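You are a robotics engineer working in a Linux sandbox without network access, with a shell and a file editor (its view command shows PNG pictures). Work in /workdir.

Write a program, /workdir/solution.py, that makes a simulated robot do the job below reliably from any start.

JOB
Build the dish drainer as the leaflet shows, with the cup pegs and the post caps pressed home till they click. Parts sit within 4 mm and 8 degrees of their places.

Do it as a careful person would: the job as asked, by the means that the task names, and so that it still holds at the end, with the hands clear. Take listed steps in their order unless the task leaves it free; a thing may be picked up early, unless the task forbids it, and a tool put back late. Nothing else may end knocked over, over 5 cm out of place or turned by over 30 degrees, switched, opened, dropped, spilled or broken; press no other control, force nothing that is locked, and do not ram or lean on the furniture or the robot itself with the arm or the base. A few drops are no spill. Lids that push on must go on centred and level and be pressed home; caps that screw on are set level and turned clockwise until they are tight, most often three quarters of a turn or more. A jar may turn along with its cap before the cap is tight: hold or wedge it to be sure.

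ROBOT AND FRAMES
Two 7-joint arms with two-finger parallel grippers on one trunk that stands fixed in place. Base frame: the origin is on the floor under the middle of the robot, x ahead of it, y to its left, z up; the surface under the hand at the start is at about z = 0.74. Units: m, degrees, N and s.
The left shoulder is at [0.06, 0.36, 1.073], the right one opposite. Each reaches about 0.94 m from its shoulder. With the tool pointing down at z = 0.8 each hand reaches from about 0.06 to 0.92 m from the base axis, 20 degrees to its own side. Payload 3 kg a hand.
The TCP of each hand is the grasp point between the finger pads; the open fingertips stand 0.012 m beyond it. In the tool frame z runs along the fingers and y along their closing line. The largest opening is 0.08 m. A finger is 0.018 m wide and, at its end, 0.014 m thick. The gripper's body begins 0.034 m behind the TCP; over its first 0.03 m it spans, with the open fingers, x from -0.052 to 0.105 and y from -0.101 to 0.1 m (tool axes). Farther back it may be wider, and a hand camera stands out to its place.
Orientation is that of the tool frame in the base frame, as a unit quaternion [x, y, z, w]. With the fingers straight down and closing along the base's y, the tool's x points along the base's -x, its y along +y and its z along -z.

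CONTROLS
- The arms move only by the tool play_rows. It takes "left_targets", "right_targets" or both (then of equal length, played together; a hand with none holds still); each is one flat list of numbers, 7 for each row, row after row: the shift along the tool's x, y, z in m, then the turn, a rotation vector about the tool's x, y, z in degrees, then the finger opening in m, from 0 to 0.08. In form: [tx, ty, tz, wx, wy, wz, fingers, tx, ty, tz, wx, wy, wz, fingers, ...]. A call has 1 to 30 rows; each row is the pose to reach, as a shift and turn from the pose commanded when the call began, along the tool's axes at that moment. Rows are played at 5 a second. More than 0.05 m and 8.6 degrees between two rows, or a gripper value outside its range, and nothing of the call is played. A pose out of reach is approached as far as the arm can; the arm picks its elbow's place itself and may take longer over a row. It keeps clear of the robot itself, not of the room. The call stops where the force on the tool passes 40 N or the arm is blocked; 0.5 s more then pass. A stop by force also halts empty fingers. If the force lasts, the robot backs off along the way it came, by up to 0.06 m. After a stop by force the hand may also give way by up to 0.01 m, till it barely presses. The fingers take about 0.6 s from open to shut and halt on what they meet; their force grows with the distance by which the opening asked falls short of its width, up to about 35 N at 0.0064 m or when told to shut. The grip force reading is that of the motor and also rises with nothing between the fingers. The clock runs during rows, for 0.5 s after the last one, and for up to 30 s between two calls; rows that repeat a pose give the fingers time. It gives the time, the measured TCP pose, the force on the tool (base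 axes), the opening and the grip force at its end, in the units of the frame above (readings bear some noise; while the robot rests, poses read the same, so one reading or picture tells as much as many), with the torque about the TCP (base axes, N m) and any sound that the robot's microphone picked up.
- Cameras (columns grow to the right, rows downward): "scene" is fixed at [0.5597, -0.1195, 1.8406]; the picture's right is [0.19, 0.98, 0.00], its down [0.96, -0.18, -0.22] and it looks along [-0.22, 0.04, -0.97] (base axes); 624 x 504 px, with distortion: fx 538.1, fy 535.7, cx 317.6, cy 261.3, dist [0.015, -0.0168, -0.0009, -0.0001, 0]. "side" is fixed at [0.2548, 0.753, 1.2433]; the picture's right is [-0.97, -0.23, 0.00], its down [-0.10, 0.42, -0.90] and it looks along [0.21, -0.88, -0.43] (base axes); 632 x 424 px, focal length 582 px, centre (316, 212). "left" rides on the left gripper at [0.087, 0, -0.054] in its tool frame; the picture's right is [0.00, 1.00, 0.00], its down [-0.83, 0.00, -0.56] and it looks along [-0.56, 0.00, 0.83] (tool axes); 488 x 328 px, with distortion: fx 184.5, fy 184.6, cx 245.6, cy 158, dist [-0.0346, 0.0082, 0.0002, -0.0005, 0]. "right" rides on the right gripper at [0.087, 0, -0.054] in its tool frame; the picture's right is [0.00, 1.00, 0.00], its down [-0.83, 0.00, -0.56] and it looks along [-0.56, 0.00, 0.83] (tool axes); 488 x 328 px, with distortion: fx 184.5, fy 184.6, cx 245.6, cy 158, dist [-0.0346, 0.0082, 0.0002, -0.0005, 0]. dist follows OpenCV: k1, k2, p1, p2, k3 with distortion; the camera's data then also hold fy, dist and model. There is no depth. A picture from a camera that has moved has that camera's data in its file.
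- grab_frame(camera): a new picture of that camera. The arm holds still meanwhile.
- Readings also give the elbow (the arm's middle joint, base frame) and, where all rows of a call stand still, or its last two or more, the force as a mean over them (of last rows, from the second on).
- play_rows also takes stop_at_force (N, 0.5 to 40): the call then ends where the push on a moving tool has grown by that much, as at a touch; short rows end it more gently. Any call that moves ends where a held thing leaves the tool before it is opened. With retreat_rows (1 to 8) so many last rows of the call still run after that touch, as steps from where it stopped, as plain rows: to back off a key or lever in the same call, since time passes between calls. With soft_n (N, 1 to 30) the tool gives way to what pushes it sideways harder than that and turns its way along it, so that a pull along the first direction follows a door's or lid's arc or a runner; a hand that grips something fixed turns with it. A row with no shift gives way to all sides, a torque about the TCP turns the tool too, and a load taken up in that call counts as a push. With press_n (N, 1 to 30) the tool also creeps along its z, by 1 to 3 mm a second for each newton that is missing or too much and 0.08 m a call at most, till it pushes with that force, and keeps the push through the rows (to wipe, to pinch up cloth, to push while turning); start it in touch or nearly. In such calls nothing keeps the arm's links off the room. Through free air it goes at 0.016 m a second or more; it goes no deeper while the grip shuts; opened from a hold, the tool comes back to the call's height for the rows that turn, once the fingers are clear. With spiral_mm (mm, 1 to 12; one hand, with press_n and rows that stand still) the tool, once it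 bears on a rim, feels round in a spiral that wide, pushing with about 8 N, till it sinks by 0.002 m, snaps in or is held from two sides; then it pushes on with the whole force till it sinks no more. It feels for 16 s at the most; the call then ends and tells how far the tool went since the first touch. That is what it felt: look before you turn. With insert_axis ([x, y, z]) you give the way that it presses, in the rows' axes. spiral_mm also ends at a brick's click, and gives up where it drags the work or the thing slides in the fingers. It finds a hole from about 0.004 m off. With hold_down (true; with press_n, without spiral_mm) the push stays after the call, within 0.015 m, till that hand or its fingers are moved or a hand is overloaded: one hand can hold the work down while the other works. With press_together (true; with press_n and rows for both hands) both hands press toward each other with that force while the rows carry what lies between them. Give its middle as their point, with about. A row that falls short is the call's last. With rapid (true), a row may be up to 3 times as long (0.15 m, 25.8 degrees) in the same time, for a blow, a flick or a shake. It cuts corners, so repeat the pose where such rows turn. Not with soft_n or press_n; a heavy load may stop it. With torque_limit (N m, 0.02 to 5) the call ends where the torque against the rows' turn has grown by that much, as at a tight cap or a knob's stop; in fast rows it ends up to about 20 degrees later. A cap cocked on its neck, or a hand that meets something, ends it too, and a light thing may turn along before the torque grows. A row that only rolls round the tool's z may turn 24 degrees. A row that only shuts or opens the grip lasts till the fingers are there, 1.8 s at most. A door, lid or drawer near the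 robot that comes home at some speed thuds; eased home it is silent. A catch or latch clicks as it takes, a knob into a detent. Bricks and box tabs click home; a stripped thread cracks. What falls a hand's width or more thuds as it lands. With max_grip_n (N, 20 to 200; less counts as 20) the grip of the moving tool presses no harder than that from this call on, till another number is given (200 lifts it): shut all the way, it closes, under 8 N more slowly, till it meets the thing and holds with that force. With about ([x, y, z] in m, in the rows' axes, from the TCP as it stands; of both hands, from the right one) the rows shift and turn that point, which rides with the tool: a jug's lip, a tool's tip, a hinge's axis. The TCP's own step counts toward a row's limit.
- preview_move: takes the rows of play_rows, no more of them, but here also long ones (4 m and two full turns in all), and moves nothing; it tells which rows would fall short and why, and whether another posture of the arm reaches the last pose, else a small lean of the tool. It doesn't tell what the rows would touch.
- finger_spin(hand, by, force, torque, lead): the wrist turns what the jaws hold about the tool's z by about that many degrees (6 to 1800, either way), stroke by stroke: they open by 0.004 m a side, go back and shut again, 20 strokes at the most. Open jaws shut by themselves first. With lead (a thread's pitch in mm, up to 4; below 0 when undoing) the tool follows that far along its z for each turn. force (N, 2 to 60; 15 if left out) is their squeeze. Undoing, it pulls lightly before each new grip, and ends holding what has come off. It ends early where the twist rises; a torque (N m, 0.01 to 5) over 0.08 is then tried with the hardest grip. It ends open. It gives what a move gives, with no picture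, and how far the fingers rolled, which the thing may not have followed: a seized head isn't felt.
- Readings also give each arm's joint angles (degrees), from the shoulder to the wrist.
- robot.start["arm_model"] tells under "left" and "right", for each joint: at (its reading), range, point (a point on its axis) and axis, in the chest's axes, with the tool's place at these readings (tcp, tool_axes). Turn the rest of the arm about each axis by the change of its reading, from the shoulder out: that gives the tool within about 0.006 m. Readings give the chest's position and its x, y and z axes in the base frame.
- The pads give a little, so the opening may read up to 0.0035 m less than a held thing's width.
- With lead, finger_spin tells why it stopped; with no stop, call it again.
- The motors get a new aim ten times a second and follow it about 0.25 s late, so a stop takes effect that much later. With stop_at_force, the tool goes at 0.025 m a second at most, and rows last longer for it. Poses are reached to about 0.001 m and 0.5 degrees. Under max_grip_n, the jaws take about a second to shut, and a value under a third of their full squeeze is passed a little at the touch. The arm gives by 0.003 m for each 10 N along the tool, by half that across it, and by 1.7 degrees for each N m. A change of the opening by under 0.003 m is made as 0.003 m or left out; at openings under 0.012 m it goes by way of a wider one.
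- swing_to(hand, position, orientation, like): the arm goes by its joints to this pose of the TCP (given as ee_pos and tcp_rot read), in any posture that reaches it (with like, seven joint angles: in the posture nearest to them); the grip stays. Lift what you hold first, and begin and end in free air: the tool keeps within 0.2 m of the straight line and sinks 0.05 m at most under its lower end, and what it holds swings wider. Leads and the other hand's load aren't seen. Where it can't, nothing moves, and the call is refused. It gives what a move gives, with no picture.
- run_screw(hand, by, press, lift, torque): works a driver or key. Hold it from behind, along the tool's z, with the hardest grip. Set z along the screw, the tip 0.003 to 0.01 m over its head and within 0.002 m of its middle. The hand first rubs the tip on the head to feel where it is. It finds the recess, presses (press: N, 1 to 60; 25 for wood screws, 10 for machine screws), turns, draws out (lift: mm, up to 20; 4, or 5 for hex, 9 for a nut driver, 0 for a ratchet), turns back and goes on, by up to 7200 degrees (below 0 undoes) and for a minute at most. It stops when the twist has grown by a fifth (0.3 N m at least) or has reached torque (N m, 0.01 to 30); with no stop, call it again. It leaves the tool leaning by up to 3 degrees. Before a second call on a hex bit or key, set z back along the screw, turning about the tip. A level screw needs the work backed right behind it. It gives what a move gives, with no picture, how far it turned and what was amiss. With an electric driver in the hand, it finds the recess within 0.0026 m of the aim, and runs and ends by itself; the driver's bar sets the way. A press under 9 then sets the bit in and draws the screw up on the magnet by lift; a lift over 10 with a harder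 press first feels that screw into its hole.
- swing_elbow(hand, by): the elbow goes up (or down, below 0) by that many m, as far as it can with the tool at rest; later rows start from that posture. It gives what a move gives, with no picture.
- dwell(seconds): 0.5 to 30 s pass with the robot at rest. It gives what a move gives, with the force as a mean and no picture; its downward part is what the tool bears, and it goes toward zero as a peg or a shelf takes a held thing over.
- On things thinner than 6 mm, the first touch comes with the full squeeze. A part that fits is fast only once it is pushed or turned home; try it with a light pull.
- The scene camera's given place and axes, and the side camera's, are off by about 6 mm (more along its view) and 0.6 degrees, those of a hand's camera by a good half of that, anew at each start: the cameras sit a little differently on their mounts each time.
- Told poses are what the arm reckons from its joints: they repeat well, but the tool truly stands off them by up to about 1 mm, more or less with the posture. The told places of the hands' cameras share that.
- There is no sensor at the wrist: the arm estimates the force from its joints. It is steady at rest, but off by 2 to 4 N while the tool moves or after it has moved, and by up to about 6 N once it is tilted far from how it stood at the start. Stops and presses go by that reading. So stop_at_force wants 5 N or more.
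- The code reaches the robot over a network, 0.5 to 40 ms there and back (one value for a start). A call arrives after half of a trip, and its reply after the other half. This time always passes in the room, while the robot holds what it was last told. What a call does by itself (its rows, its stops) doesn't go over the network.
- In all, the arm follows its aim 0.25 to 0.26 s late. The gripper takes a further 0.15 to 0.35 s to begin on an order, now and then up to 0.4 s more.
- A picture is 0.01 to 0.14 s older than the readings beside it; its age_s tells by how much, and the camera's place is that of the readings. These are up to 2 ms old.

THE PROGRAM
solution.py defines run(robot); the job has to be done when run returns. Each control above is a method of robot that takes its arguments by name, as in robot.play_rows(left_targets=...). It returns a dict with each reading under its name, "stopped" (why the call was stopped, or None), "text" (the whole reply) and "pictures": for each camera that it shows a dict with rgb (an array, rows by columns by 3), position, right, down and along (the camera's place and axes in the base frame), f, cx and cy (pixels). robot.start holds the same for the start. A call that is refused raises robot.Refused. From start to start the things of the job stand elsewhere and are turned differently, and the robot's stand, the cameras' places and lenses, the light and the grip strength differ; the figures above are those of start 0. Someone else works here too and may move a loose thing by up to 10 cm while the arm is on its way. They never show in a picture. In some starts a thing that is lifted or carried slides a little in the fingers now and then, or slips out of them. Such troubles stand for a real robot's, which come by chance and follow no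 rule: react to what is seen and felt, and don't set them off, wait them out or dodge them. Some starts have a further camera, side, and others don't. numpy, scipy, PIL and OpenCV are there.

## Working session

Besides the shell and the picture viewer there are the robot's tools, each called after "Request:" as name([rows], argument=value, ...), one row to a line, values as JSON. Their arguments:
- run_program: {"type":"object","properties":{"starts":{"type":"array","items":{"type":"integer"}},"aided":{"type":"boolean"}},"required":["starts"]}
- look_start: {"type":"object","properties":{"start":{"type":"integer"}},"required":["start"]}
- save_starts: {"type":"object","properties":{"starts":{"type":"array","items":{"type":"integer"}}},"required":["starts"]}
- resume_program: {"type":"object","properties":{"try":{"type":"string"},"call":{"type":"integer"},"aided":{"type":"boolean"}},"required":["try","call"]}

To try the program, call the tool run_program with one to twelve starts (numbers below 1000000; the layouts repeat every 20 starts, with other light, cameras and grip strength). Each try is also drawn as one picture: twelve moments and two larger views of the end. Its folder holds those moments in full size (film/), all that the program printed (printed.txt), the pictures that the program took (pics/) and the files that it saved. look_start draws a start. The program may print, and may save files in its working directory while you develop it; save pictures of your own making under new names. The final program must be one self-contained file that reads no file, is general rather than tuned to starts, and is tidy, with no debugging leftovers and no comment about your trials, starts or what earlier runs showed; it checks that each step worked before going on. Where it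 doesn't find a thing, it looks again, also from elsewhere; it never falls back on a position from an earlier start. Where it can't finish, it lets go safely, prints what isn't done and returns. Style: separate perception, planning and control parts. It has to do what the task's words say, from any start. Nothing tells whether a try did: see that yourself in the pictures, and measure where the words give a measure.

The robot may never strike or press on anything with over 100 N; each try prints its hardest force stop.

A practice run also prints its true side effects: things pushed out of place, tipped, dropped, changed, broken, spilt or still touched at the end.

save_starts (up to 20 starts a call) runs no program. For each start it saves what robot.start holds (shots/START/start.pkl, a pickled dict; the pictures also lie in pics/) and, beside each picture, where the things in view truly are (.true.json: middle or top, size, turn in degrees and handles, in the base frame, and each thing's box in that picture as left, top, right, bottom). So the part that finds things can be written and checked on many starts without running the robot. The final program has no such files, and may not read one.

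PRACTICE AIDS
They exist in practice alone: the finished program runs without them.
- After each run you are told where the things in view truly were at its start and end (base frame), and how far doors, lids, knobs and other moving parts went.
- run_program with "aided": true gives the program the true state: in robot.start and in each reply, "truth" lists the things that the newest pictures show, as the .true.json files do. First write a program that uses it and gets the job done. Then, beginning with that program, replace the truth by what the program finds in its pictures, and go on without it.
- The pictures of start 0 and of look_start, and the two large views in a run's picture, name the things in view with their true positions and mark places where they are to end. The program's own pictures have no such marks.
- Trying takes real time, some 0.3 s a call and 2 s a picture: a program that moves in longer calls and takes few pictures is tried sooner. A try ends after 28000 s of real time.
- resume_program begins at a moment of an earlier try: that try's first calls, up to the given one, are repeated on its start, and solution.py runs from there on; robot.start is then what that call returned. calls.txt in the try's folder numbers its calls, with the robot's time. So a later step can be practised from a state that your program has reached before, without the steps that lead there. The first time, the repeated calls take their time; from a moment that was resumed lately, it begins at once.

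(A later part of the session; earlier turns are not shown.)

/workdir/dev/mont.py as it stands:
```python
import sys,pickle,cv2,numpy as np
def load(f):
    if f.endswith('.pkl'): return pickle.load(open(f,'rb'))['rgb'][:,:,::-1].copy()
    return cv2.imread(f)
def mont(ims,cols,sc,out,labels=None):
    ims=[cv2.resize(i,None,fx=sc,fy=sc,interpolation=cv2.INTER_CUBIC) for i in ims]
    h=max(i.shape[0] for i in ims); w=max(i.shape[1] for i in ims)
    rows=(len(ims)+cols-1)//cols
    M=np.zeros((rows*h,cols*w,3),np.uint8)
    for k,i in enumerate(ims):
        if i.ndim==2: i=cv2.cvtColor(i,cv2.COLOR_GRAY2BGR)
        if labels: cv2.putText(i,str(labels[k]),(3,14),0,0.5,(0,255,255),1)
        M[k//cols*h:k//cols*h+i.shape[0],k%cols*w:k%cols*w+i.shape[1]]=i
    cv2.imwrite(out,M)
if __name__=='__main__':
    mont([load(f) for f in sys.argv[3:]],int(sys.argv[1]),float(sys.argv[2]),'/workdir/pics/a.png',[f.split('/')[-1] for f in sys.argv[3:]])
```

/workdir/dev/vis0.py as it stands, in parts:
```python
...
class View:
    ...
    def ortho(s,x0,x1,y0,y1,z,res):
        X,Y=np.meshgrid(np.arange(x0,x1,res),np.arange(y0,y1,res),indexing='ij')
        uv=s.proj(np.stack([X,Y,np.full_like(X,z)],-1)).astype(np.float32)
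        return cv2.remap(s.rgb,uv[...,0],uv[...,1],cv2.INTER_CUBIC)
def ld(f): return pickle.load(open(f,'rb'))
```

Request:
run_program(starts=[0,1,2,3,4,5,6,7,8,9], aided=true)

```text
start 0: the program ran to its end; ended at 58 s after 37 calls; force stops 0; side effects: none; picture: runs/006_start0/film.png
truly, at the start (base frame, m): drainer base middle [0.497, -0.105, 0.755], turned -91.0 degrees; plate hoop middle [0.516, -0.351, 0.791], turned -90.0 degrees; corner post middle [0.536, 0.269, 0.809], turned -90.0 degrees; plate hoop middle [0.516, -0.397, 0.791], turned -90.0 degrees; corner post middle [0.536, 0.223, 0.809], turned -90.0 degrees; plate hoop middle [0.516, -0.443, 0.791], turned -90.0 degrees; corner post middle [0.536, 0.177, 0.809], turned -90.0 degrees; plate hoop middle [0.516, -0.489, 0.791], turned -90.0 degrees; corner post middle [0.536, 0.131, 0.809], turned -90.0 degrees; cutlery pot middle [0.367, -0.387, 0.79], turned -129.0 degrees; side rail middle [0.293, -0.209, 0.747], turned -87.0 degrees; cutlery pot middle [0.418, -0.504, 0.79], turned 91.0 degrees; side rail middle [0.338, -0.111, 0.747], turned -91.0 degrees; cup peg middle [0.466, 0.269, 0.792], turned -90.0 degrees; post cap middle [0.371, 0.18, 0.749], turned -102.0 degrees; cup peg middle [0.466, 0.223, 0.792], turned -90.0 degrees
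truly, at the end (base frame, m): drainer base middle [0.497, -0.105, 0.755], turned -91.0 degrees; plate hoop middle [0.516, -0.351, 0.791], turned -90.0 degrees; corner post middle [0.536, 0.269, 0.809], turned -90.0 degrees; plate hoop middle [0.516, -0.397, 0.791], turned -90.0 degrees; corner post middle [0.536, 0.223, 0.809], turned -90.0 degrees; plate hoop middle [0.516, -0.443, 0.791], turned -90.0 degrees; corner post middle [0.536, 0.177, 0.809], turned -90.0 degrees; plate hoop middle [0.516, -0.489, 0.791], turned -90.0 degrees; corner post middle [0.536, 0.131, 0.809], turned -90.0 degrees; cutlery pot middle [0.367, -0.387, 0.79], turned -129.0 degrees; side rail middle [0.293, -0.209, 0.747], turned -87.0 degrees; cutlery pot middle [0.418, -0.504, 0.79], turned 91.0 degrees; side rail middle [0.338, -0.111, 0.747], turned -91.0 degrees; cup peg middle [0.466, 0.269, 0.792], turned -90.0 degrees; post cap middle [0.371, 0.18, 0.749], turned -102.0 degrees; cup peg middle [0.466, 0.223, 0.792], turned -90.0 degrees

start 1: the program ran to its end; ended at 59 s after 37 calls; force stops 0; side effects: none; picture: runs/006_start1/film.png
truly, at the start (base frame, m): drainer base middle [0.498, -0.256, 0.755], turned -96.0 degrees; plate hoop middle [0.516, -0.501, 0.791], turned -90.0 degrees; corner post middle [0.536, 0.119, 0.809], turned -90.0 degrees; plate hoop middle [0.516, -0.547, 0.791], turned -90.0 degrees; corner post middle [0.536, 0.073, 0.809], turned -90.0 degrees; plate hoop middle [0.516, -0.593, 0.791], turned -90.0 degrees; corner post middle [0.536, 0.027, 0.809], turned -90.0 degrees; plate hoop middle [0.516, -0.639, 0.791], turned -90.0 degrees; corner post middle [0.536, -0.019, 0.809], turned -90.0 degrees; cutlery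 pot middle [0.402, -0.552, 0.79], turned -57.0 degrees; side rail middle [0.301, -0.244, 0.747], turned -85.0 degrees; cutlery pot middle [0.314, -0.611, 0.79], turned 3.0 degrees; side rail middle [0.353, -0.26, 0.747], turned -90.0 degrees; cup peg middle [0.466, 0.119, 0.792], turned -90.0 degrees; post cap middle [0.357, 0.069, 0.749], turned 150.0 degrees; cup peg middle [0.466, 0.073, 0.792], turned -90.0 degrees
truly, at the end (base frame, m): drainer base middle [0.498, -0.256, 0.755], turned -96.0 degrees; plate hoop middle [0.516, -0.501, 0.791], turned -90.0 degrees; corner post middle [0.536, 0.119, 0.809], turned -90.0 degrees; plate hoop middle [0.516, -0.547, 0.791], turned -90.0 degrees; corner post middle [0.536, 0.073, 0.809], turned -90.0 degrees; plate hoop middle [0.516, -0.593, 0.791], turned -90.0 degrees; corner post middle [0.536, 0.027, 0.809], turned -90.0 degrees; plate hoop middle [0.516, -0.639, 0.791], turned -90.0 degrees; corner post middle [0.536, -0.019, 0.809], turned -90.0 degrees; cutlery pot middle [0.402, -0.552, 0.79], turned -57.0 degrees; side rail middle [0.301, -0.244, 0.747], turned -85.0 degrees; cutlery pot middle [0.314, -0.611, 0.79], turned 3.0 degrees; side rail middle [0.353, -0.26, 0.747], turned -90.0 degrees; cup peg middle [0.466, 0.119, 0.792], turned -90.0 degrees; post cap middle [0.357, 0.069, 0.749], turned 150.0 degrees; cup peg middle [0.466, 0.073, 0.792], turned -90.0 degrees
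lc0 None [ 0.5404 -0.181   0.9791] [ 0.5459978  -0.256       0.92993463] [41.0, 63.0, 5.0, 32.1, 14.9, 105.1, 45.5]
lc1 None [ 0.5104 -0.1807  0.9539] [ 0.5146 -0.256   0.906 ] [53.1, 33.2, -3.2, 88.8, 0.3, 56.8, 50.5]
lc2 None [ 0.4936 -0.1769  0.9529] [ 0.498  -0.2526  0.906 ] [42.1, 31.3, 11.0, 92.8, -8.5, 55.5, -33.8]
lc3 None [ 0.4921 -0.1857  0.953 ] [ 0.4963    -0.2610022  0.906    ] [63.5, 32.6, -13.9, 91.0, 7.0, 56.2, 107.7]
lc4 None [ 0.5325 -0.1409  0.8948] [ 0.5346 -0.216   0.846 ] [50.0, 35.0, -3.5, 95.2, 0.5, 48.4, 46.6]

start 2: the program ran to its end; ended at 60 s after 37 calls; force stops 0; side effects: none; picture: runs/006_start2/film.png
truly, at the start (base frame, m): drainer base middle [0.5, -0.155, 0.755], turned -85.0 degrees; plate hoop middle [0.516, -0.401, 0.791], turned -90.0 degrees; corner post middle [0.536, 0.219, 0.809], turned -90.0 degrees; plate hoop middle [0.516, -0.447, 0.791], turned -90.0 degrees; corner post middle [0.536, 0.173, 0.809], turned -90.0 degrees; plate hoop middle [0.516, -0.493, 0.791], turned -90.0 degrees; corner post middle [0.536, 0.127, 0.809], turned -90.0 degrees; plate hoop middle [0.516, -0.539, 0.791], turned -90.0 degrees; corner post middle [0.536, 0.081, 0.809], turned -90.0 degrees; cutlery pot middle [0.379, -0.404, 0.79], turned 0.0 degrees; side rail middle [0.29, -0.201, 0.747], turned -95.0 degrees; cutlery pot middle [0.648, -0.465, 0.79], turned 160.0 degrees; side rail middle [0.355, -0.139, 0.747], turned -89.0 degrees; cup peg middle [0.466, 0.219, 0.792], turned -90.0 degrees; post cap middle [0.369, 0.093, 0.749], turned -127.0 degrees; cup peg middle [0.466, 0.173, 0.792], turned -90.0 degrees
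truly, at the end (base frame, m): drainer base middle [0.5, -0.155, 0.755], turned -85.0 degrees; plate hoop middle [0.516, -0.401, 0.791], turned -90.0 degrees; corner post middle [0.536, 0.219, 0.809], turned -90.0 degrees; plate hoop middle [0.516, -0.447, 0.791], turned -90.0 degrees; corner post middle [0.536, 0.173, 0.809], turned -90.0 degrees; plate hoop middle [0.516, -0.493, 0.791], turned -90.0 degrees; corner post middle [0.536, 0.127, 0.809], turned -90.0 degrees; plate hoop middle [0.516, -0.539, 0.791], turned -90.0 degrees; corner post middle [0.536, 0.081, 0.809], turned -90.0 degrees; cutlery pot middle [0.379, -0.404, 0.79], turned 0.0 degrees; side rail middle [0.29, -0.201, 0.747], turned -95.0 degrees; cutlery pot middle [0.648, -0.465, 0.79], turned 160.0 degrees; side rail middle [0.355, -0.139, 0.747], turned -89.0 degrees; cup peg middle [0.466, 0.219, 0.792], turned -90.0 degrees; post cap middle [0.369, 0.093, 0.749], turned -127.0 degrees; cup peg middle [0.466, 0.173, 0.792], turned -90.0 degrees

start 3: the program ran to its end; ended at 57 s after 37 calls; force stops 0; side effects: none; picture: runs/006_start3/film.png
truly, at the start (base frame, m): drainer base middle [0.535, -0.078, 0.755], turned -92.0 degrees; plate hoop middle [0.566, -0.301, 0.791], turned -90.0 degrees; corner post middle [0.586, 0.319, 0.809], turned -90.0 degrees; plate hoop middle [0.566, -0.347, 0.791], turned -90.0 degrees; corner post middle [0.586, 0.273, 0.809], turned -90.0 degrees; plate hoop middle [0.566, -0.393, 0.791], turned -90.0 degrees; corner post middle [0.586, 0.227, 0.809], turned -90.0 degrees; plate hoop middle [0.566, -0.439, 0.791], turned -90.0 degrees; corner post middle [0.586, 0.181, 0.809], turned -90.0 degrees; cutlery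 pot middle [0.418, -0.371, 0.79], turned -70.0 degrees; side rail middle [0.331, -0.141, 0.747], turned -89.0 degrees; cutlery pot middle [0.408, -0.451, 0.79], turned -4.0 degrees; side rail middle [0.39, -0.053, 0.747], turned -94.0 degrees; cup peg middle [0.516, 0.319, 0.792], turned -90.0 degrees; post cap middle [0.441, 0.169, 0.749], turned 51.0 degrees; cup peg middle [0.516, 0.273, 0.792], turned -90.0 degrees
truly, at the end (base frame, m): drainer base middle [0.535, -0.078, 0.755], turned -92.0 degrees; plate hoop middle [0.566, -0.301, 0.791], turned -90.0 degrees; corner post middle [0.586, 0.319, 0.809], turned -90.0 degrees; plate hoop middle [0.566, -0.347, 0.791], turned -90.0 degrees; corner post middle [0.586, 0.273, 0.809], turned -90.0 degrees; plate hoop middle [0.566, -0.393, 0.791], turned -90.0 degrees; corner post middle [0.586, 0.227, 0.809], turned -90.0 degrees; plate hoop middle [0.566, -0.439, 0.791], turned -90.0 degrees; corner post middle [0.586, 0.181, 0.809], turned -90.0 degrees; cutlery pot middle [0.418, -0.371, 0.79], turned -70.0 degrees; side rail middle [0.331, -0.141, 0.747], turned -89.0 degrees; cutlery pot middle [0.408, -0.451, 0.79], turned -4.0 degrees; side rail middle [0.39, -0.053, 0.747], turned -94.0 degrees; cup peg middle [0.516, 0.319, 0.792], turned -90.0 degrees; post cap middle [0.441, 0.169, 0.749], turned 51.0 degrees; cup peg middle [0.516, 0.273, 0.792], turned -90.0 degrees

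start 4: the program ran to its end; ended at 60 s after 37 calls; force stops 0; side effects: none; picture: runs/006_start4/film.png
truly, at the start (base frame, m): drainer base middle [0.514, -0.183, 0.755], turned -91.0 degrees; plate hoop middle [0.516, -0.401, 0.791], turned -90.0 degrees; corner post middle [0.536, 0.219, 0.809], turned -90.0 degrees; plate hoop middle [0.516, -0.447, 0.791], turned -90.0 degrees; corner post middle [0.536, 0.173, 0.809], turned -90.0 degrees; plate hoop middle [0.516, -0.493, 0.791], turned -90.0 degrees; corner post middle [0.536, 0.127, 0.809], turned -90.0 degrees; plate hoop middle [0.516, -0.539, 0.791], turned -90.0 degrees; corner post middle [0.536, 0.081, 0.809], turned -90.0 degrees; cutlery pot middle [0.354, -0.404, 0.79], turned 86.0 degrees; side rail middle [0.295, -0.224, 0.747], turned -91.0 degrees; cutlery pot middle [0.32, -0.498, 0.79], turned 68.0 degrees; side rail middle [0.341, -0.115, 0.747], turned -89.0 degrees; cup peg middle [0.466, 0.219, 0.792], turned -90.0 degrees; post cap middle [0.408, 0.106, 0.749], turned -18.0 degrees; cup peg middle [0.466, 0.173, 0.792], turned -90.0 degrees
truly, at the end (base frame, m): drainer base middle [0.514, -0.183, 0.755], turned -91.0 degrees; plate hoop middle [0.516, -0.401, 0.791], turned -90.0 degrees; corner post middle [0.536, 0.219, 0.809], turned -90.0 degrees; plate hoop middle [0.516, -0.447, 0.791], turned -90.0 degrees; corner post middle [0.536, 0.173, 0.809], turned -90.0 degrees; plate hoop middle [0.516, -0.493, 0.791], turned -90.0 degrees; corner post middle [0.536, 0.127, 0.809], turned -90.0 degrees; plate hoop middle [0.516, -0.539, 0.791], turned -90.0 degrees; corner post middle [0.536, 0.081, 0.809], turned -90.0 degrees; cutlery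 pot middle [0.354, -0.404, 0.79], turned 86.0 degrees; side rail middle [0.295, -0.224, 0.747], turned -91.0 degrees; cutlery pot middle [0.32, -0.498, 0.79], turned 68.0 degrees; side rail middle [0.341, -0.115, 0.747], turned -89.0 degrees; cup peg middle [0.466, 0.219, 0.792], turned -90.0 degrees; post cap middle [0.408, 0.106, 0.749], turned -18.0 degrees; cup peg middle [0.466, 0.173, 0.792], turned -90.0 degrees
lc0 None [ 0.5572 -0.1645  0.9475] [ 0.5619978  -0.183       0.92993463] [36.3, 69.7, 16.4, 25.6, 5.2, 106.8, 45.5]
lc1 None [ 0.5261 -0.1642  0.9239] [ 0.5306 -0.183   0.906 ] [36.7, 36.4, 14.4, 89.3, -10.9, 55.4, 54.7]
lc2 None [ 0.5097 -0.1613  0.9238] [ 0.514  -0.1796  0.906 ] [24.6, 37.0, 29.9, 92.9, -21.7, 55.5, -28.2]
lc3 None [ 0.5082 -0.1696  0.923 ] [ 0.5123    -0.1880022  0.906    ] [47.2, 34.0, 3.2, 92.1, -2.9, 53.4, 111.6]
lc4 None [ 0.547  -0.1246  0.864 ] [ 0.5506 -0.143   0.846 ] [33.2, 38.9, 13.6, 94.7, -12.4, 47.3, 52.3]

start 5: the program ran to its end; ended at 57 s after 37 calls; force stops 0; side effects: none; picture: runs/006_start5/film.png
truly, at the start (base frame, m): drainer base middle [0.495, -0.157, 0.755], turned -89.0 degrees; plate hoop middle [0.516, -0.401, 0.791], turned -90.0 degrees; corner post middle [0.536, 0.219, 0.809], turned -90.0 degrees; plate hoop middle [0.516, -0.447, 0.791], turned -90.0 degrees; corner post middle [0.536, 0.173, 0.809], turned -90.0 degrees; plate hoop middle [0.516, -0.493, 0.791], turned -90.0 degrees; corner post middle [0.536, 0.127, 0.809], turned -90.0 degrees; plate hoop middle [0.516, -0.539, 0.791], turned -90.0 degrees; corner post middle [0.536, 0.081, 0.809], turned -90.0 degrees; cutlery pot middle [0.301, -0.445, 0.79], turned 20.0 degrees; side rail middle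 [0.299, -0.054, 0.747], turned -86.0 degrees; cutlery pot middle [0.315, -0.531, 0.79], turned 174.0 degrees; side rail middle [0.358, -0.129, 0.747], turned -88.0 degrees; cup peg middle [0.466, 0.219, 0.792], turned -90.0 degrees; post cap middle [0.392, 0.255, 0.749], turned 79.0 degrees; cup peg middle [0.466, 0.173, 0.792], turned -90.0 degrees
truly, at the end (base frame, m): drainer base middle [0.495, -0.157, 0.755], turned -89.0 degrees; plate hoop middle [0.516, -0.401, 0.791], turned -90.0 degrees; corner post middle [0.536, 0.219, 0.809], turned -90.0 degrees; plate hoop middle [0.516, -0.447, 0.791], turned -90.0 degrees; corner post middle [0.536, 0.173, 0.809], turned -90.0 degrees; plate hoop middle [0.516, -0.493, 0.791], turned -90.0 degrees; corner post middle [0.536, 0.127, 0.809], turned -90.0 degrees; plate hoop middle [0.516, -0.539, 0.791], turned -90.0 degrees; corner post middle [0.536, 0.081, 0.809], turned -90.0 degrees; cutlery pot middle [0.301, -0.445, 0.79], turned 20.0 degrees; side rail middle [0.299, -0.054, 0.747], turned -86.0 degrees; cutlery pot middle [0.315, -0.531, 0.79], turned 174.0 degrees; side rail middle [0.358, -0.129, 0.747], turned -88.0 degrees; cup peg middle [0.466, 0.219, 0.792], turned -90.0 degrees; post cap middle [0.392, 0.255, 0.749], turned 79.0 degrees; cup peg middle [0.466, 0.173, 0.792], turned -90.0 degrees

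start 6: the program ran to its end; ended at 58 s after 37 calls; force stops 0; side effects: none; picture: runs/006_start6/film.png
truly, at the start (base frame, m): drainer base middle [0.487, -0.127, 0.755], turned -92.0 degrees; plate hoop middle [0.516, -0.351, 0.791], turned -90.0 degrees; corner post middle [0.536, 0.269, 0.809], turned -90.0 degrees; plate hoop middle [0.516, -0.397, 0.791], turned -90.0 degrees; corner post middle [0.536, 0.223, 0.809], turned -90.0 degrees; plate hoop middle [0.516, -0.443, 0.791], turned -90.0 degrees; corner post middle [0.536, 0.177, 0.809], turned -90.0 degrees; plate hoop middle [0.516, -0.489, 0.791], turned -90.0 degrees; corner post middle [0.536, 0.131, 0.809], turned -90.0 degrees; cutlery pot middle [0.309, -0.422, 0.79], turned 168.0 degrees; side rail middle [0.285, -0.133, 0.747], turned -86.0 degrees; cutlery pot middle [0.353, -0.523, 0.79], turned -119.0 degrees; side rail middle [0.347, -0.086, 0.747], turned -88.0 degrees; cup peg middle [0.466, 0.269, 0.792], turned -90.0 degrees; post cap middle [0.362, 0.304, 0.749], turned 38.0 degrees; cup peg middle [0.466, 0.223, 0.792], turned -90.0 degrees
truly, at the end (base frame, m): drainer base middle [0.487, -0.127, 0.755], turned -92.0 degrees; plate hoop middle [0.516, -0.351, 0.791], turned -90.0 degrees; corner post middle [0.536, 0.269, 0.809], turned -90.0 degrees; plate hoop middle [0.516, -0.397, 0.791], turned -90.0 degrees; corner post middle [0.536, 0.223, 0.809], turned -90.0 degrees; plate hoop middle [0.516, -0.443, 0.791], turned -90.0 degrees; corner post middle [0.536, 0.177, 0.809], turned -90.0 degrees; plate hoop middle [0.516, -0.489, 0.791], turned -90.0 degrees; corner post middle [0.536, 0.131, 0.809], turned -90.0 degrees; cutlery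 pot middle [0.309, -0.422, 0.79], turned 168.0 degrees; side rail middle [0.285, -0.133, 0.747], turned -86.0 degrees; cutlery pot middle [0.353, -0.523, 0.79], turned -119.0 degrees; side rail middle [0.347, -0.086, 0.747], turned -88.0 degrees; cup peg middle [0.466, 0.269, 0.792], turned -90.0 degrees; post cap middle [0.362, 0.304, 0.749], turned 38.0 degrees; cup peg middle [0.466, 0.223, 0.792], turned -90.0 degrees

start 7: the program ran to its end; ended at 57 s after 37 calls; force stops 0; side effects: none; picture: runs/006_start7/film.png
truly, at the start (base frame, m): drainer base middle [0.497, -0.096, 0.755], turned -85.0 degrees; plate hoop middle [0.516, -0.351, 0.791], turned -90.0 degrees; corner post middle [0.536, 0.269, 0.809], turned -90.0 degrees; plate hoop middle [0.516, -0.397, 0.791], turned -90.0 degrees; corner post middle [0.536, 0.223, 0.809], turned -90.0 degrees; plate hoop middle [0.516, -0.443, 0.791], turned -90.0 degrees; corner post middle [0.536, 0.177, 0.809], turned -90.0 degrees; plate hoop middle [0.516, -0.489, 0.791], turned -90.0 degrees; corner post middle [0.536, 0.131, 0.809], turned -90.0 degrees; cutlery pot middle [0.403, -0.408, 0.79], turned -88.0 degrees; side rail middle [0.311, -0.085, 0.747], turned -92.0 degrees; cutlery pot middle [0.355, -0.49, 0.79], turned 128.0 degrees; side rail middle [0.353, -0.11, 0.747], turned -90.0 degrees; cup peg middle [0.466, 0.269, 0.792], turned -90.0 degrees; post cap middle [0.362, 0.132, 0.749], turned -160.0 degrees; cup peg middle [0.466, 0.223, 0.792], turned -90.0 degrees
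truly, at the end (base frame, m): drainer base middle [0.497, -0.096, 0.755], turned -85.0 degrees; plate hoop middle [0.516, -0.351, 0.791], turned -90.0 degrees; corner post middle [0.536, 0.269, 0.809], turned -90.0 degrees; plate hoop middle [0.516, -0.397, 0.791], turned -90.0 degrees; corner post middle [0.536, 0.223, 0.809], turned -90.0 degrees; plate hoop middle [0.516, -0.443, 0.791], turned -90.0 degrees; corner post middle [0.536, 0.177, 0.809], turned -90.0 degrees; plate hoop middle [0.516, -0.489, 0.791], turned -90.0 degrees; corner post middle [0.536, 0.131, 0.809], turned -90.0 degrees; cutlery pot middle [0.403, -0.408, 0.79], turned -88.0 degrees; side rail middle [0.311, -0.085, 0.747], turned -92.0 degrees; cutlery pot middle [0.355, -0.49, 0.79], turned 128.0 degrees; side rail middle [0.353, -0.11, 0.747], turned -90.0 degrees; cup peg middle [0.466, 0.269, 0.792], turned -90.0 degrees; post cap middle [0.362, 0.132, 0.749], turned -160.0 degrees; cup peg middle [0.466, 0.223, 0.792], turned -90.0 degrees

start 8: the program ran to its end; ended at 59 s after 37 calls; force stops 0; side effects: none; picture: runs/006_start8/film.png
truly, at the start (base frame, m): drainer base middle [0.598, -0.052, 0.755], turned -95.0 degrees; plate hoop middle [0.616, -0.301, 0.791], turned -90.0 degrees; corner post middle [0.636, 0.319, 0.809], turned -90.0 degrees; plate hoop middle [0.616, -0.347, 0.791], turned -90.0 degrees; corner post middle [0.636, 0.273, 0.809], turned -90.0 degrees; plate hoop middle [0.616, -0.393, 0.791], turned -90.0 degrees; corner post middle [0.636, 0.227, 0.809], turned -90.0 degrees; plate hoop middle [0.616, -0.439, 0.791], turned -90.0 degrees; corner post middle [0.636, 0.181, 0.809], turned -90.0 degrees; cutlery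 pot middle [0.459, -0.339, 0.79], turned 56.0 degrees; side rail middle [0.381, -0.108, 0.747], turned -92.0 degrees; cutlery pot middle [0.387, -0.466, 0.79], turned 61.0 degrees; side rail middle [0.432, -0.003, 0.747], turned -92.0 degrees; cup peg middle [0.566, 0.319, 0.792], turned -90.0 degrees; post cap middle [0.735, 0.219, 0.749], turned 127.0 degrees; cup peg middle [0.566, 0.273, 0.792], turned -90.0 degrees
truly, at the end (base frame, m): drainer base middle [0.598, -0.052, 0.755], turned -95.0 degrees; plate hoop middle [0.616, -0.301, 0.791], turned -90.0 degrees; corner post middle [0.636, 0.319, 0.809], turned -90.0 degrees; plate hoop middle [0.616, -0.347, 0.791], turned -90.0 degrees; corner post middle [0.636, 0.273, 0.809], turned -90.0 degrees; plate hoop middle [0.616, -0.393, 0.791], turned -90.0 degrees; corner post middle [0.636, 0.227, 0.809], turned -90.0 degrees; plate hoop middle [0.616, -0.439, 0.791], turned -90.0 degrees; corner post middle [0.636, 0.181, 0.809], turned -90.0 degrees; cutlery pot middle [0.459, -0.339, 0.79], turned 56.0 degrees; side rail middle [0.381, -0.108, 0.747], turned -92.0 degrees; cutlery pot middle [0.387, -0.466, 0.79], turned 61.0 degrees; side rail middle [0.432, -0.003, 0.747], turned -92.0 degrees; cup peg middle [0.566, 0.319, 0.792], turned -90.0 degrees; post cap middle [0.735, 0.219, 0.749], turned 127.0 degrees; cup peg middle [0.566, 0.273, 0.792], turned -90.0 degrees
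lc0 None [ 0.6378 -0.0514  0.9374] [ 0.6459978  -0.052       0.92993463] [25.9, 68.6, 16.4, 28.6, 1.3, 108.4, 35.4]
lc1 None [ 0.6058 -0.0508  0.9141] [ 0.6146 -0.052   0.906 ] [24.5, 33.9, 14.7, 95.0, -10.6, 52.1, 43.1]
lc2 None [ 0.5889 -0.0473  0.914 ] [ 0.598  -0.0486  0.906 ] [11.6, 34.4, 30.0, 98.8, -21.2, 52.2, -39.5]
lc3 None [ 0.5879 -0.0557  0.9136] [ 0.5963    -0.0570022  0.906    ] [33.9, 31.4, 5.0, 98.0, -3.4, 50.7, 100.2]
lc4 None [ 0.6262 -0.0102  0.8537] [ 0.6346 -0.012   0.846 ] [21.3, 38.5, 13.6, 97.0, -11.9, 45.9, 40.1]

start 9: the program ran to its end; ended at 60 s after 37 calls; force stops 0; side effects: none; picture: runs/006_start9/film.png
truly, at the start (base frame, m): drainer base middle [0.527, -0.247, 0.755], turned -92.0 degrees; plate hoop middle [0.566, -0.451, 0.791], turned -90.0 degrees; corner post middle [0.586, 0.169, 0.809], turned -90.0 degrees; plate hoop middle [0.566, -0.497, 0.791], turned -90.0 degrees; corner post middle [0.586, 0.123, 0.809], turned -90.0 degrees; plate hoop middle [0.566, -0.543, 0.791], turned -90.0 degrees; corner post middle [0.586, 0.077, 0.809], turned -90.0 degrees; plate hoop middle [0.566, -0.589, 0.791], turned -90.0 degrees; corner post middle [0.586, 0.031, 0.809], turned -90.0 degrees; cutlery pot middle [0.456, -0.523, 0.79], turned 112.0 degrees; side rail middle [0.339, -0.159, 0.747], turned -94.0 degrees; cutlery pot middle [0.35, -0.485, 0.79], turned -176.0 degrees; side rail middle [0.392, -0.24, 0.747], turned 88.0 degrees; cup peg middle [0.516, 0.169, 0.792], turned -90.0 degrees; post cap middle [0.411, 0.166, 0.749], turned 157.0 degrees; cup peg middle [0.516, 0.123, 0.792], turned -90.0 degrees
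truly, at the end (base frame, m): drainer base middle [0.527, -0.247, 0.755], turned -92.0 degrees; plate hoop middle [0.566, -0.451, 0.791], turned -90.0 degrees; corner post middle [0.586, 0.169, 0.809], turned -90.0 degrees; plate hoop middle [0.566, -0.497, 0.791], turned -90.0 degrees; corner post middle [0.586, 0.123, 0.809], turned -90.0 degrees; plate hoop middle [0.566, -0.543, 0.791], turned -90.0 degrees; corner post middle [0.586, 0.077, 0.809], turned -90.0 degrees; plate hoop middle [0.566, -0.589, 0.791], turned -90.0 degrees; corner post middle [0.586, 0.031, 0.809], turned -90.0 degrees; cutlery pot middle [0.456, -0.523, 0.79], turned 112.0 degrees; side rail middle [0.339, -0.159, 0.747], turned -94.0 degrees; cutlery pot middle [0.35, -0.485, 0.79], turned -176.0 degrees; side rail middle [0.392, -0.24, 0.747], turned 88.0 degrees; cup peg middle [0.516, 0.169, 0.792], turned -90.0 degrees; post cap middle [0.411, 0.166, 0.749], turned 157.0 degrees; cup peg middle [0.516, 0.123, 0.792], turned -90.0 degrees
lc0 None [ 0.5576 -0.1607  0.9875] [ 0.5749978  -0.247       0.92993463] [38.7, 66.2, 7.5, 25.2, 12.1, 109.3, 44.8]
lc1 None [ 0.5275 -0.1608  0.9631] [ 0.5436 -0.247   0.906 ] [44.4, 31.8, 5.0, 89.8, -5.2, 57.1, 51.6]
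lc2 None [ 0.5103 -0.1579  0.9619] [ 0.527  -0.2436  0.906 ] [32.4, 31.0, 20.3, 93.6, -14.6, 56.5, -32.3]
lc3 None [ 0.5094 -0.1663  0.9624] [ 0.5253    -0.2520022  0.906    ] [52.8, 30.3, -3.5, 92.3, 0.0, 56.0, 109.8]
lc4 None [ 0.5496 -0.1207  0.9038] [ 0.5636 -0.207   0.846 ] [39.8, 34.0, 5.8, 95.7, -6.1, 49.2, 48.3]
```

```bash
cd /workdir; python3 dev/mont.py 4 1 $(for i in 1 2 8 9; do for n in rs0 rs1 ls0; do echo runs/006_start$i/$n.pkl; done;  echo runs/006_start$i/rc3.pkl; done); python3 - <<'E'
import sys; sys.path.insert(0,'/workdir/dev')
from vis0 import *
A=[]
for i in range(20):
    s=ld(f'/workdir/shots/{i}/start.pkl')
    for h in('left','right'):
        p=s['pictures'][h]; R=Rot.from_quat(s[h+'_tcp_rot']).as_matrix(); A.append(np.r_[R.T@(p['position']-s[h+'_ee_pos'])*1e3,Rot.from_matrix(R.T@View(p).R).as_euler('zxy',degrees=True)])
A=np.array(A); print(A.mean(0),A.std(0))
for i in (0,2,3):
  for n in ['rs0','rs1','rc0','rc1','rc2','rc3','rc4']:
    p=ld(f'/workdir/runs/006_start{i}/{n}.pkl'); v=View(p); Rm=Rot.from_euler('zxy',[90,0,-34.2],degrees=True).as_matrix(); Rt=v.R@Rm.T; t=v.p-Rt@[0.0866,0,-0.054]
    print(i,n,'cam-cmd',np.round((t-p['cp'])*1e3,2),'read-cmd',np.round((p['tcp']-p['cp'])*1e3,2),'rot',np.round(Rot.from_matrix(p['cR'].T@Rt).as_rotvec(degrees=True),2))
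E
```

```text
[ 86.6404  -0.0564 -53.624   90.0051  -0.0036 -34.2347] [0.7421 0.6623 0.4884 0.0512 0.0625 0.0461]
0 rs0 cam-cmd [-1.35 -0.94 -0.87] read-cmd [ 0.24 -1.3   0.04] rot [ 0.04 -0.03  0.07]
0 rs1 cam-cmd [-2.25 -0.13 -0.46] read-cmd [-0.86 -0.1   0.44] rot [ 0.11 -0.04  0.02]
0 rc0 cam-cmd [-1.73 -0.8  -0.83] read-cmd [ 0.2  -0.8  -0.03] rot [-0.14  0.27 -0.11]
0 rc1 cam-cmd [-1.09 -0.41 -0.25] read-cmd [ 0.2 -0.3  0.7] rot [-0.04  0.1   0.03]
0 rc2 cam-cmd [-1.51 -0.42 -0.49] read-cmd [-0.2 -0.6  0.2] rot [-0.03  0.13  0.14]
0 rc3 cam-cmd [-1.21 -0.46 -0.67] read-cmd [ 0.4 -0.4  0.1] rot [ 0.17 -0.09  0.01]
0 rc4 cam-cmd [-1.05 -0.85 -0.81] read-cmd [ 0.6 -1.   0. ] rot [ 0.06  0.27 -0.07]
2 rs0 cam-cmd [-0.95 -1.57 -0.9 ] read-cmd [ 0.04 -0.6  -0.06] rot [-0.02 -0.1   0.26]
2 rs1 cam-cmd [-1.53 -1.37 -0.19] read-cmd [-0.76 -0.4   0.34] rot [ 0.02 -0.11  0.23]
2 rc0 cam-cmd [-0.91 -0.92 -0.11] read-cmd [-0.2   0.2   0.57] rot [0.08 0.01 0.22]
2 rc1 cam-cmd [ 0.19 -1.25 -0.82] read-cmd [0.5 0.  0.1] rot [-0.12  0.02  0.11]
2 rc2 cam-cmd [-0.08 -0.93 -0.55] read-cmd [0.3 0.1 0.4] rot [-0.12  0.03 -0.04]
2 rc3 cam-cmd [-0.36 -1.05 -0.82] read-cmd [ 0.2 -0.  -0.1] rot [-0.06 -0.05  0.17]
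2 rc4 cam-cmd [-0.3  -0.87 -0.46] read-cmd [0.5 0.3 0.3] rot [0.04 0.1  0.02]
3 rs0 cam-cmd [-0.65 -0.82 -0.23] read-cmd [-0.16  0.2   0.44] rot [0.07 0.03 0.17]
3 rs1 cam-cmd [-0.83 -0.34  0.28] read-cmd [-0.86  0.6   0.84] rot [ 0.07 -0.18 -0.02]
3 rc0 cam-cmd [-0.85 -0.83 -1.03] read-cmd [-0.6   0.   -0.33] rot [ 0.14  0.03 -0.  ]
3 rc1 cam-cmd [-0.03 -0.68 -0.11] read-cmd [0.  0.2 0.6] rot [-0.1   0.14  0.18]
3 rc2 cam-cmd [ 0.03 -0.88 -1.18] read-cmd [ 0.1 -0.2 -0.4] rot [ 0.17 -0.02 -0.15]
3 rc3 cam-cmd [-0.24 -0.73 -0.63] read-cmd [-0.6 -0.   0. ] rot [-0.04 -0.25  0.07]
3 rc4 cam-cmd [-0.08 -1.25 -0.75] read-cmd [-0.1 -0.2  0.3] rot [ 0.12 -0.23 -0.1 ]
```

View /workdir/pics/a.png

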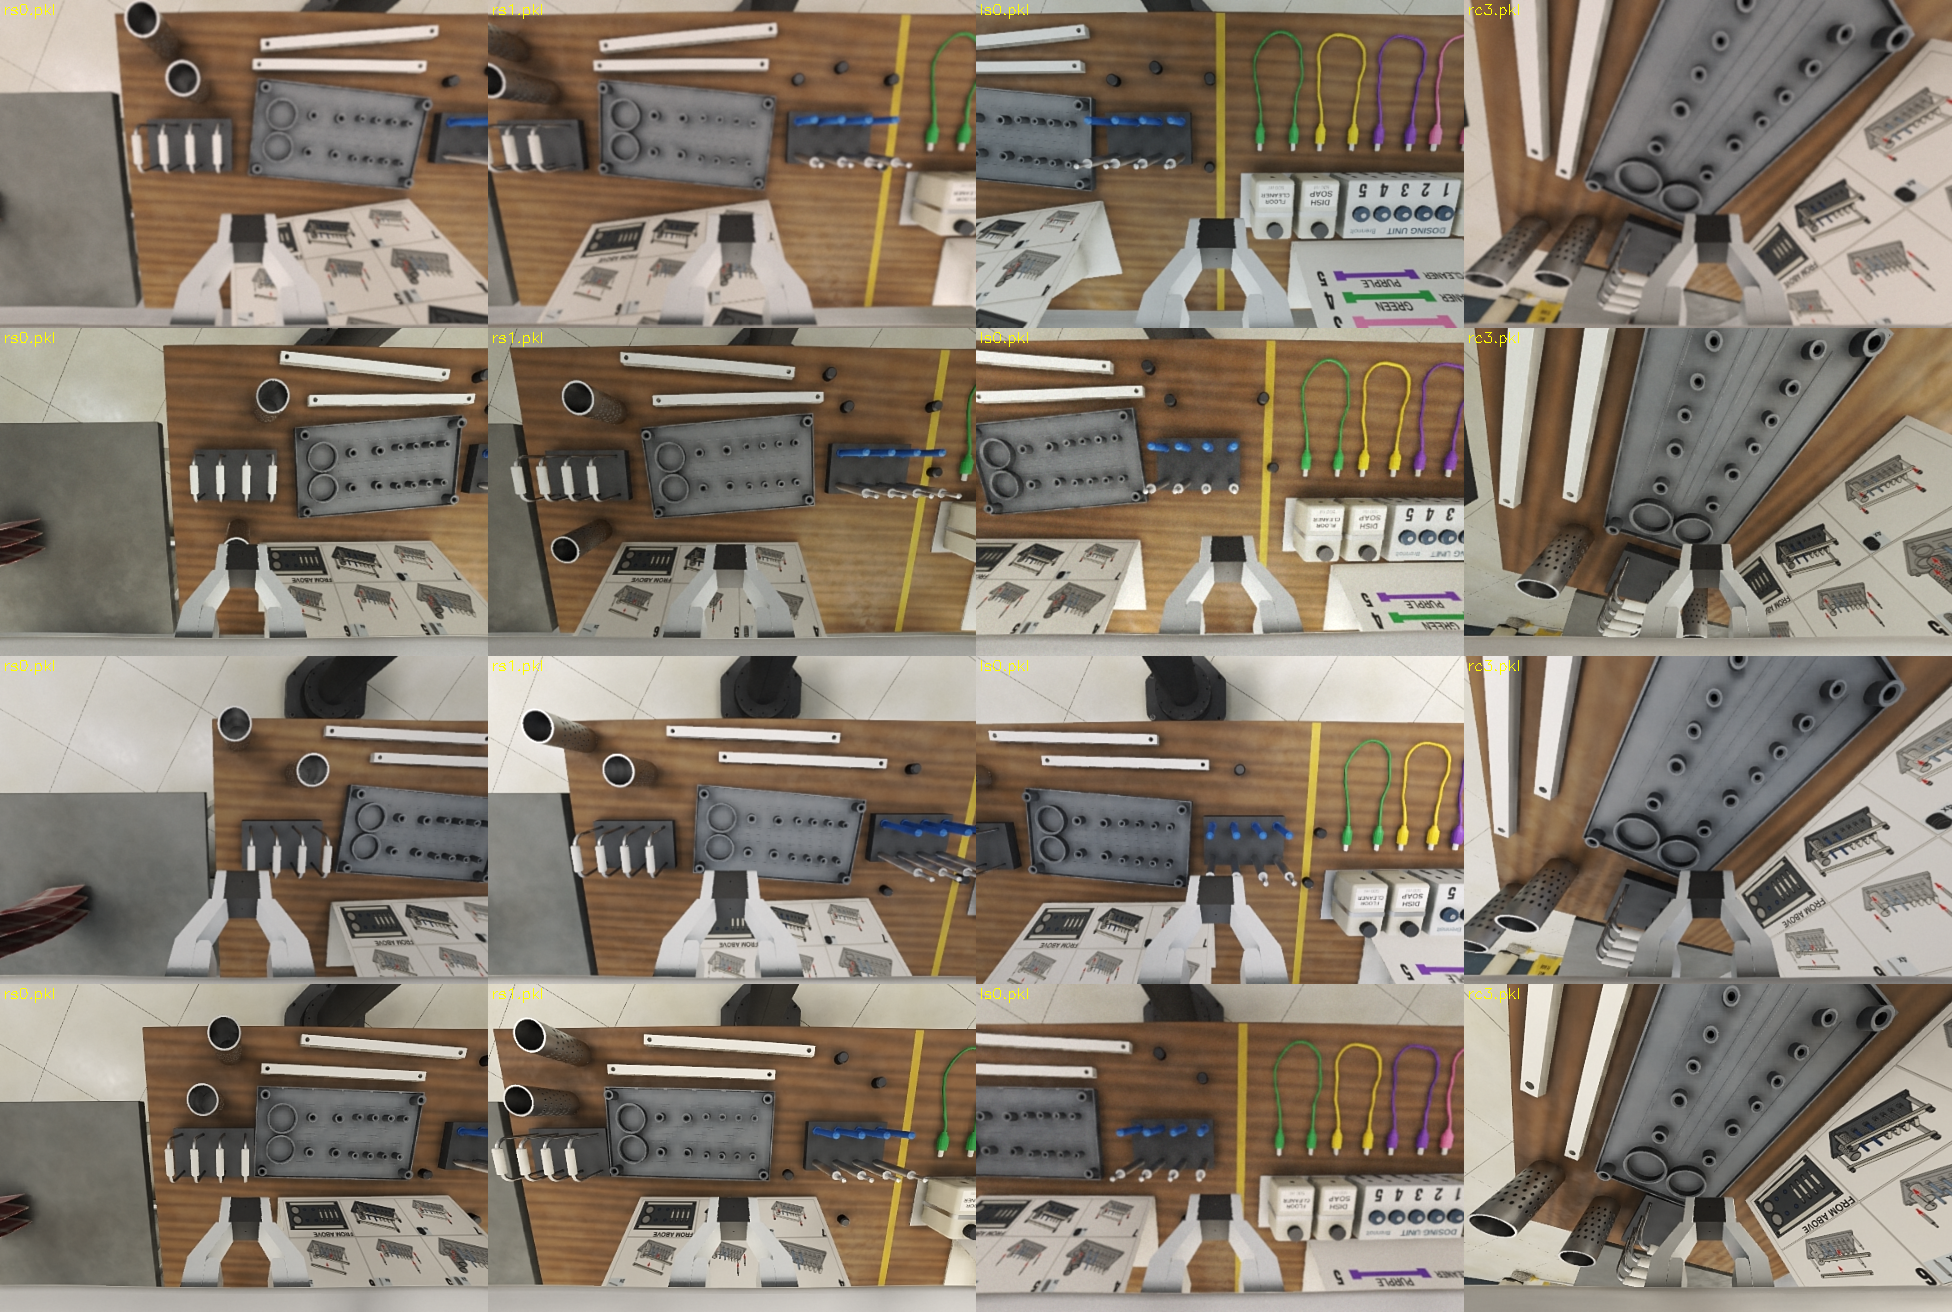

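```bash
cd /workdir/dev; cat > ov0.py <<'E'
from vis0 import *
from mont import mont
x=np.load('x0.npy'); D='../runs/004_start0/'
def o(n,x0,x1,y0,y1,z,m=x[:6],D=D):
    v=View(ld(D+n+'.pkl'),m); im=np.clip(v.ortho(x0,x1,y0,y1,z,0.00025)[:,:,::-1]*1.5,0,255).astype(np.uint8)
    for k in range(0,im.shape[1],40): cv2.line(im,(k,0),(k,8 if k%200 else 25),(0,255,0),1)
    for k in range(0,im.shape[0],40): cv2.line(im,(0,k),(8 if k%200 else 25,k),(0,255,0),1)
    return im
D5='../runs/005_start0/'
mont([o('r10',.44,.59,-.53,-.31,.758),o('hoop_held',.44,.59,-.53,-.31,.758,D=D5),o('r11',.44,.59,-.45,-.23,.758),o('r10',.44,.59,-.53,-.31,.8315),
 o('l1',.43,.58,.09,.31,.758,np.zeros(6)),o('l1',.43,.58,.09,.31,.848,np.zeros(6))],2,1,'../pics/a.png',['r10 .758','held','r11','r10 .8315','l1 .758','l1 .848'])
E
python3 ov0.py
```

```text
(no output)
```

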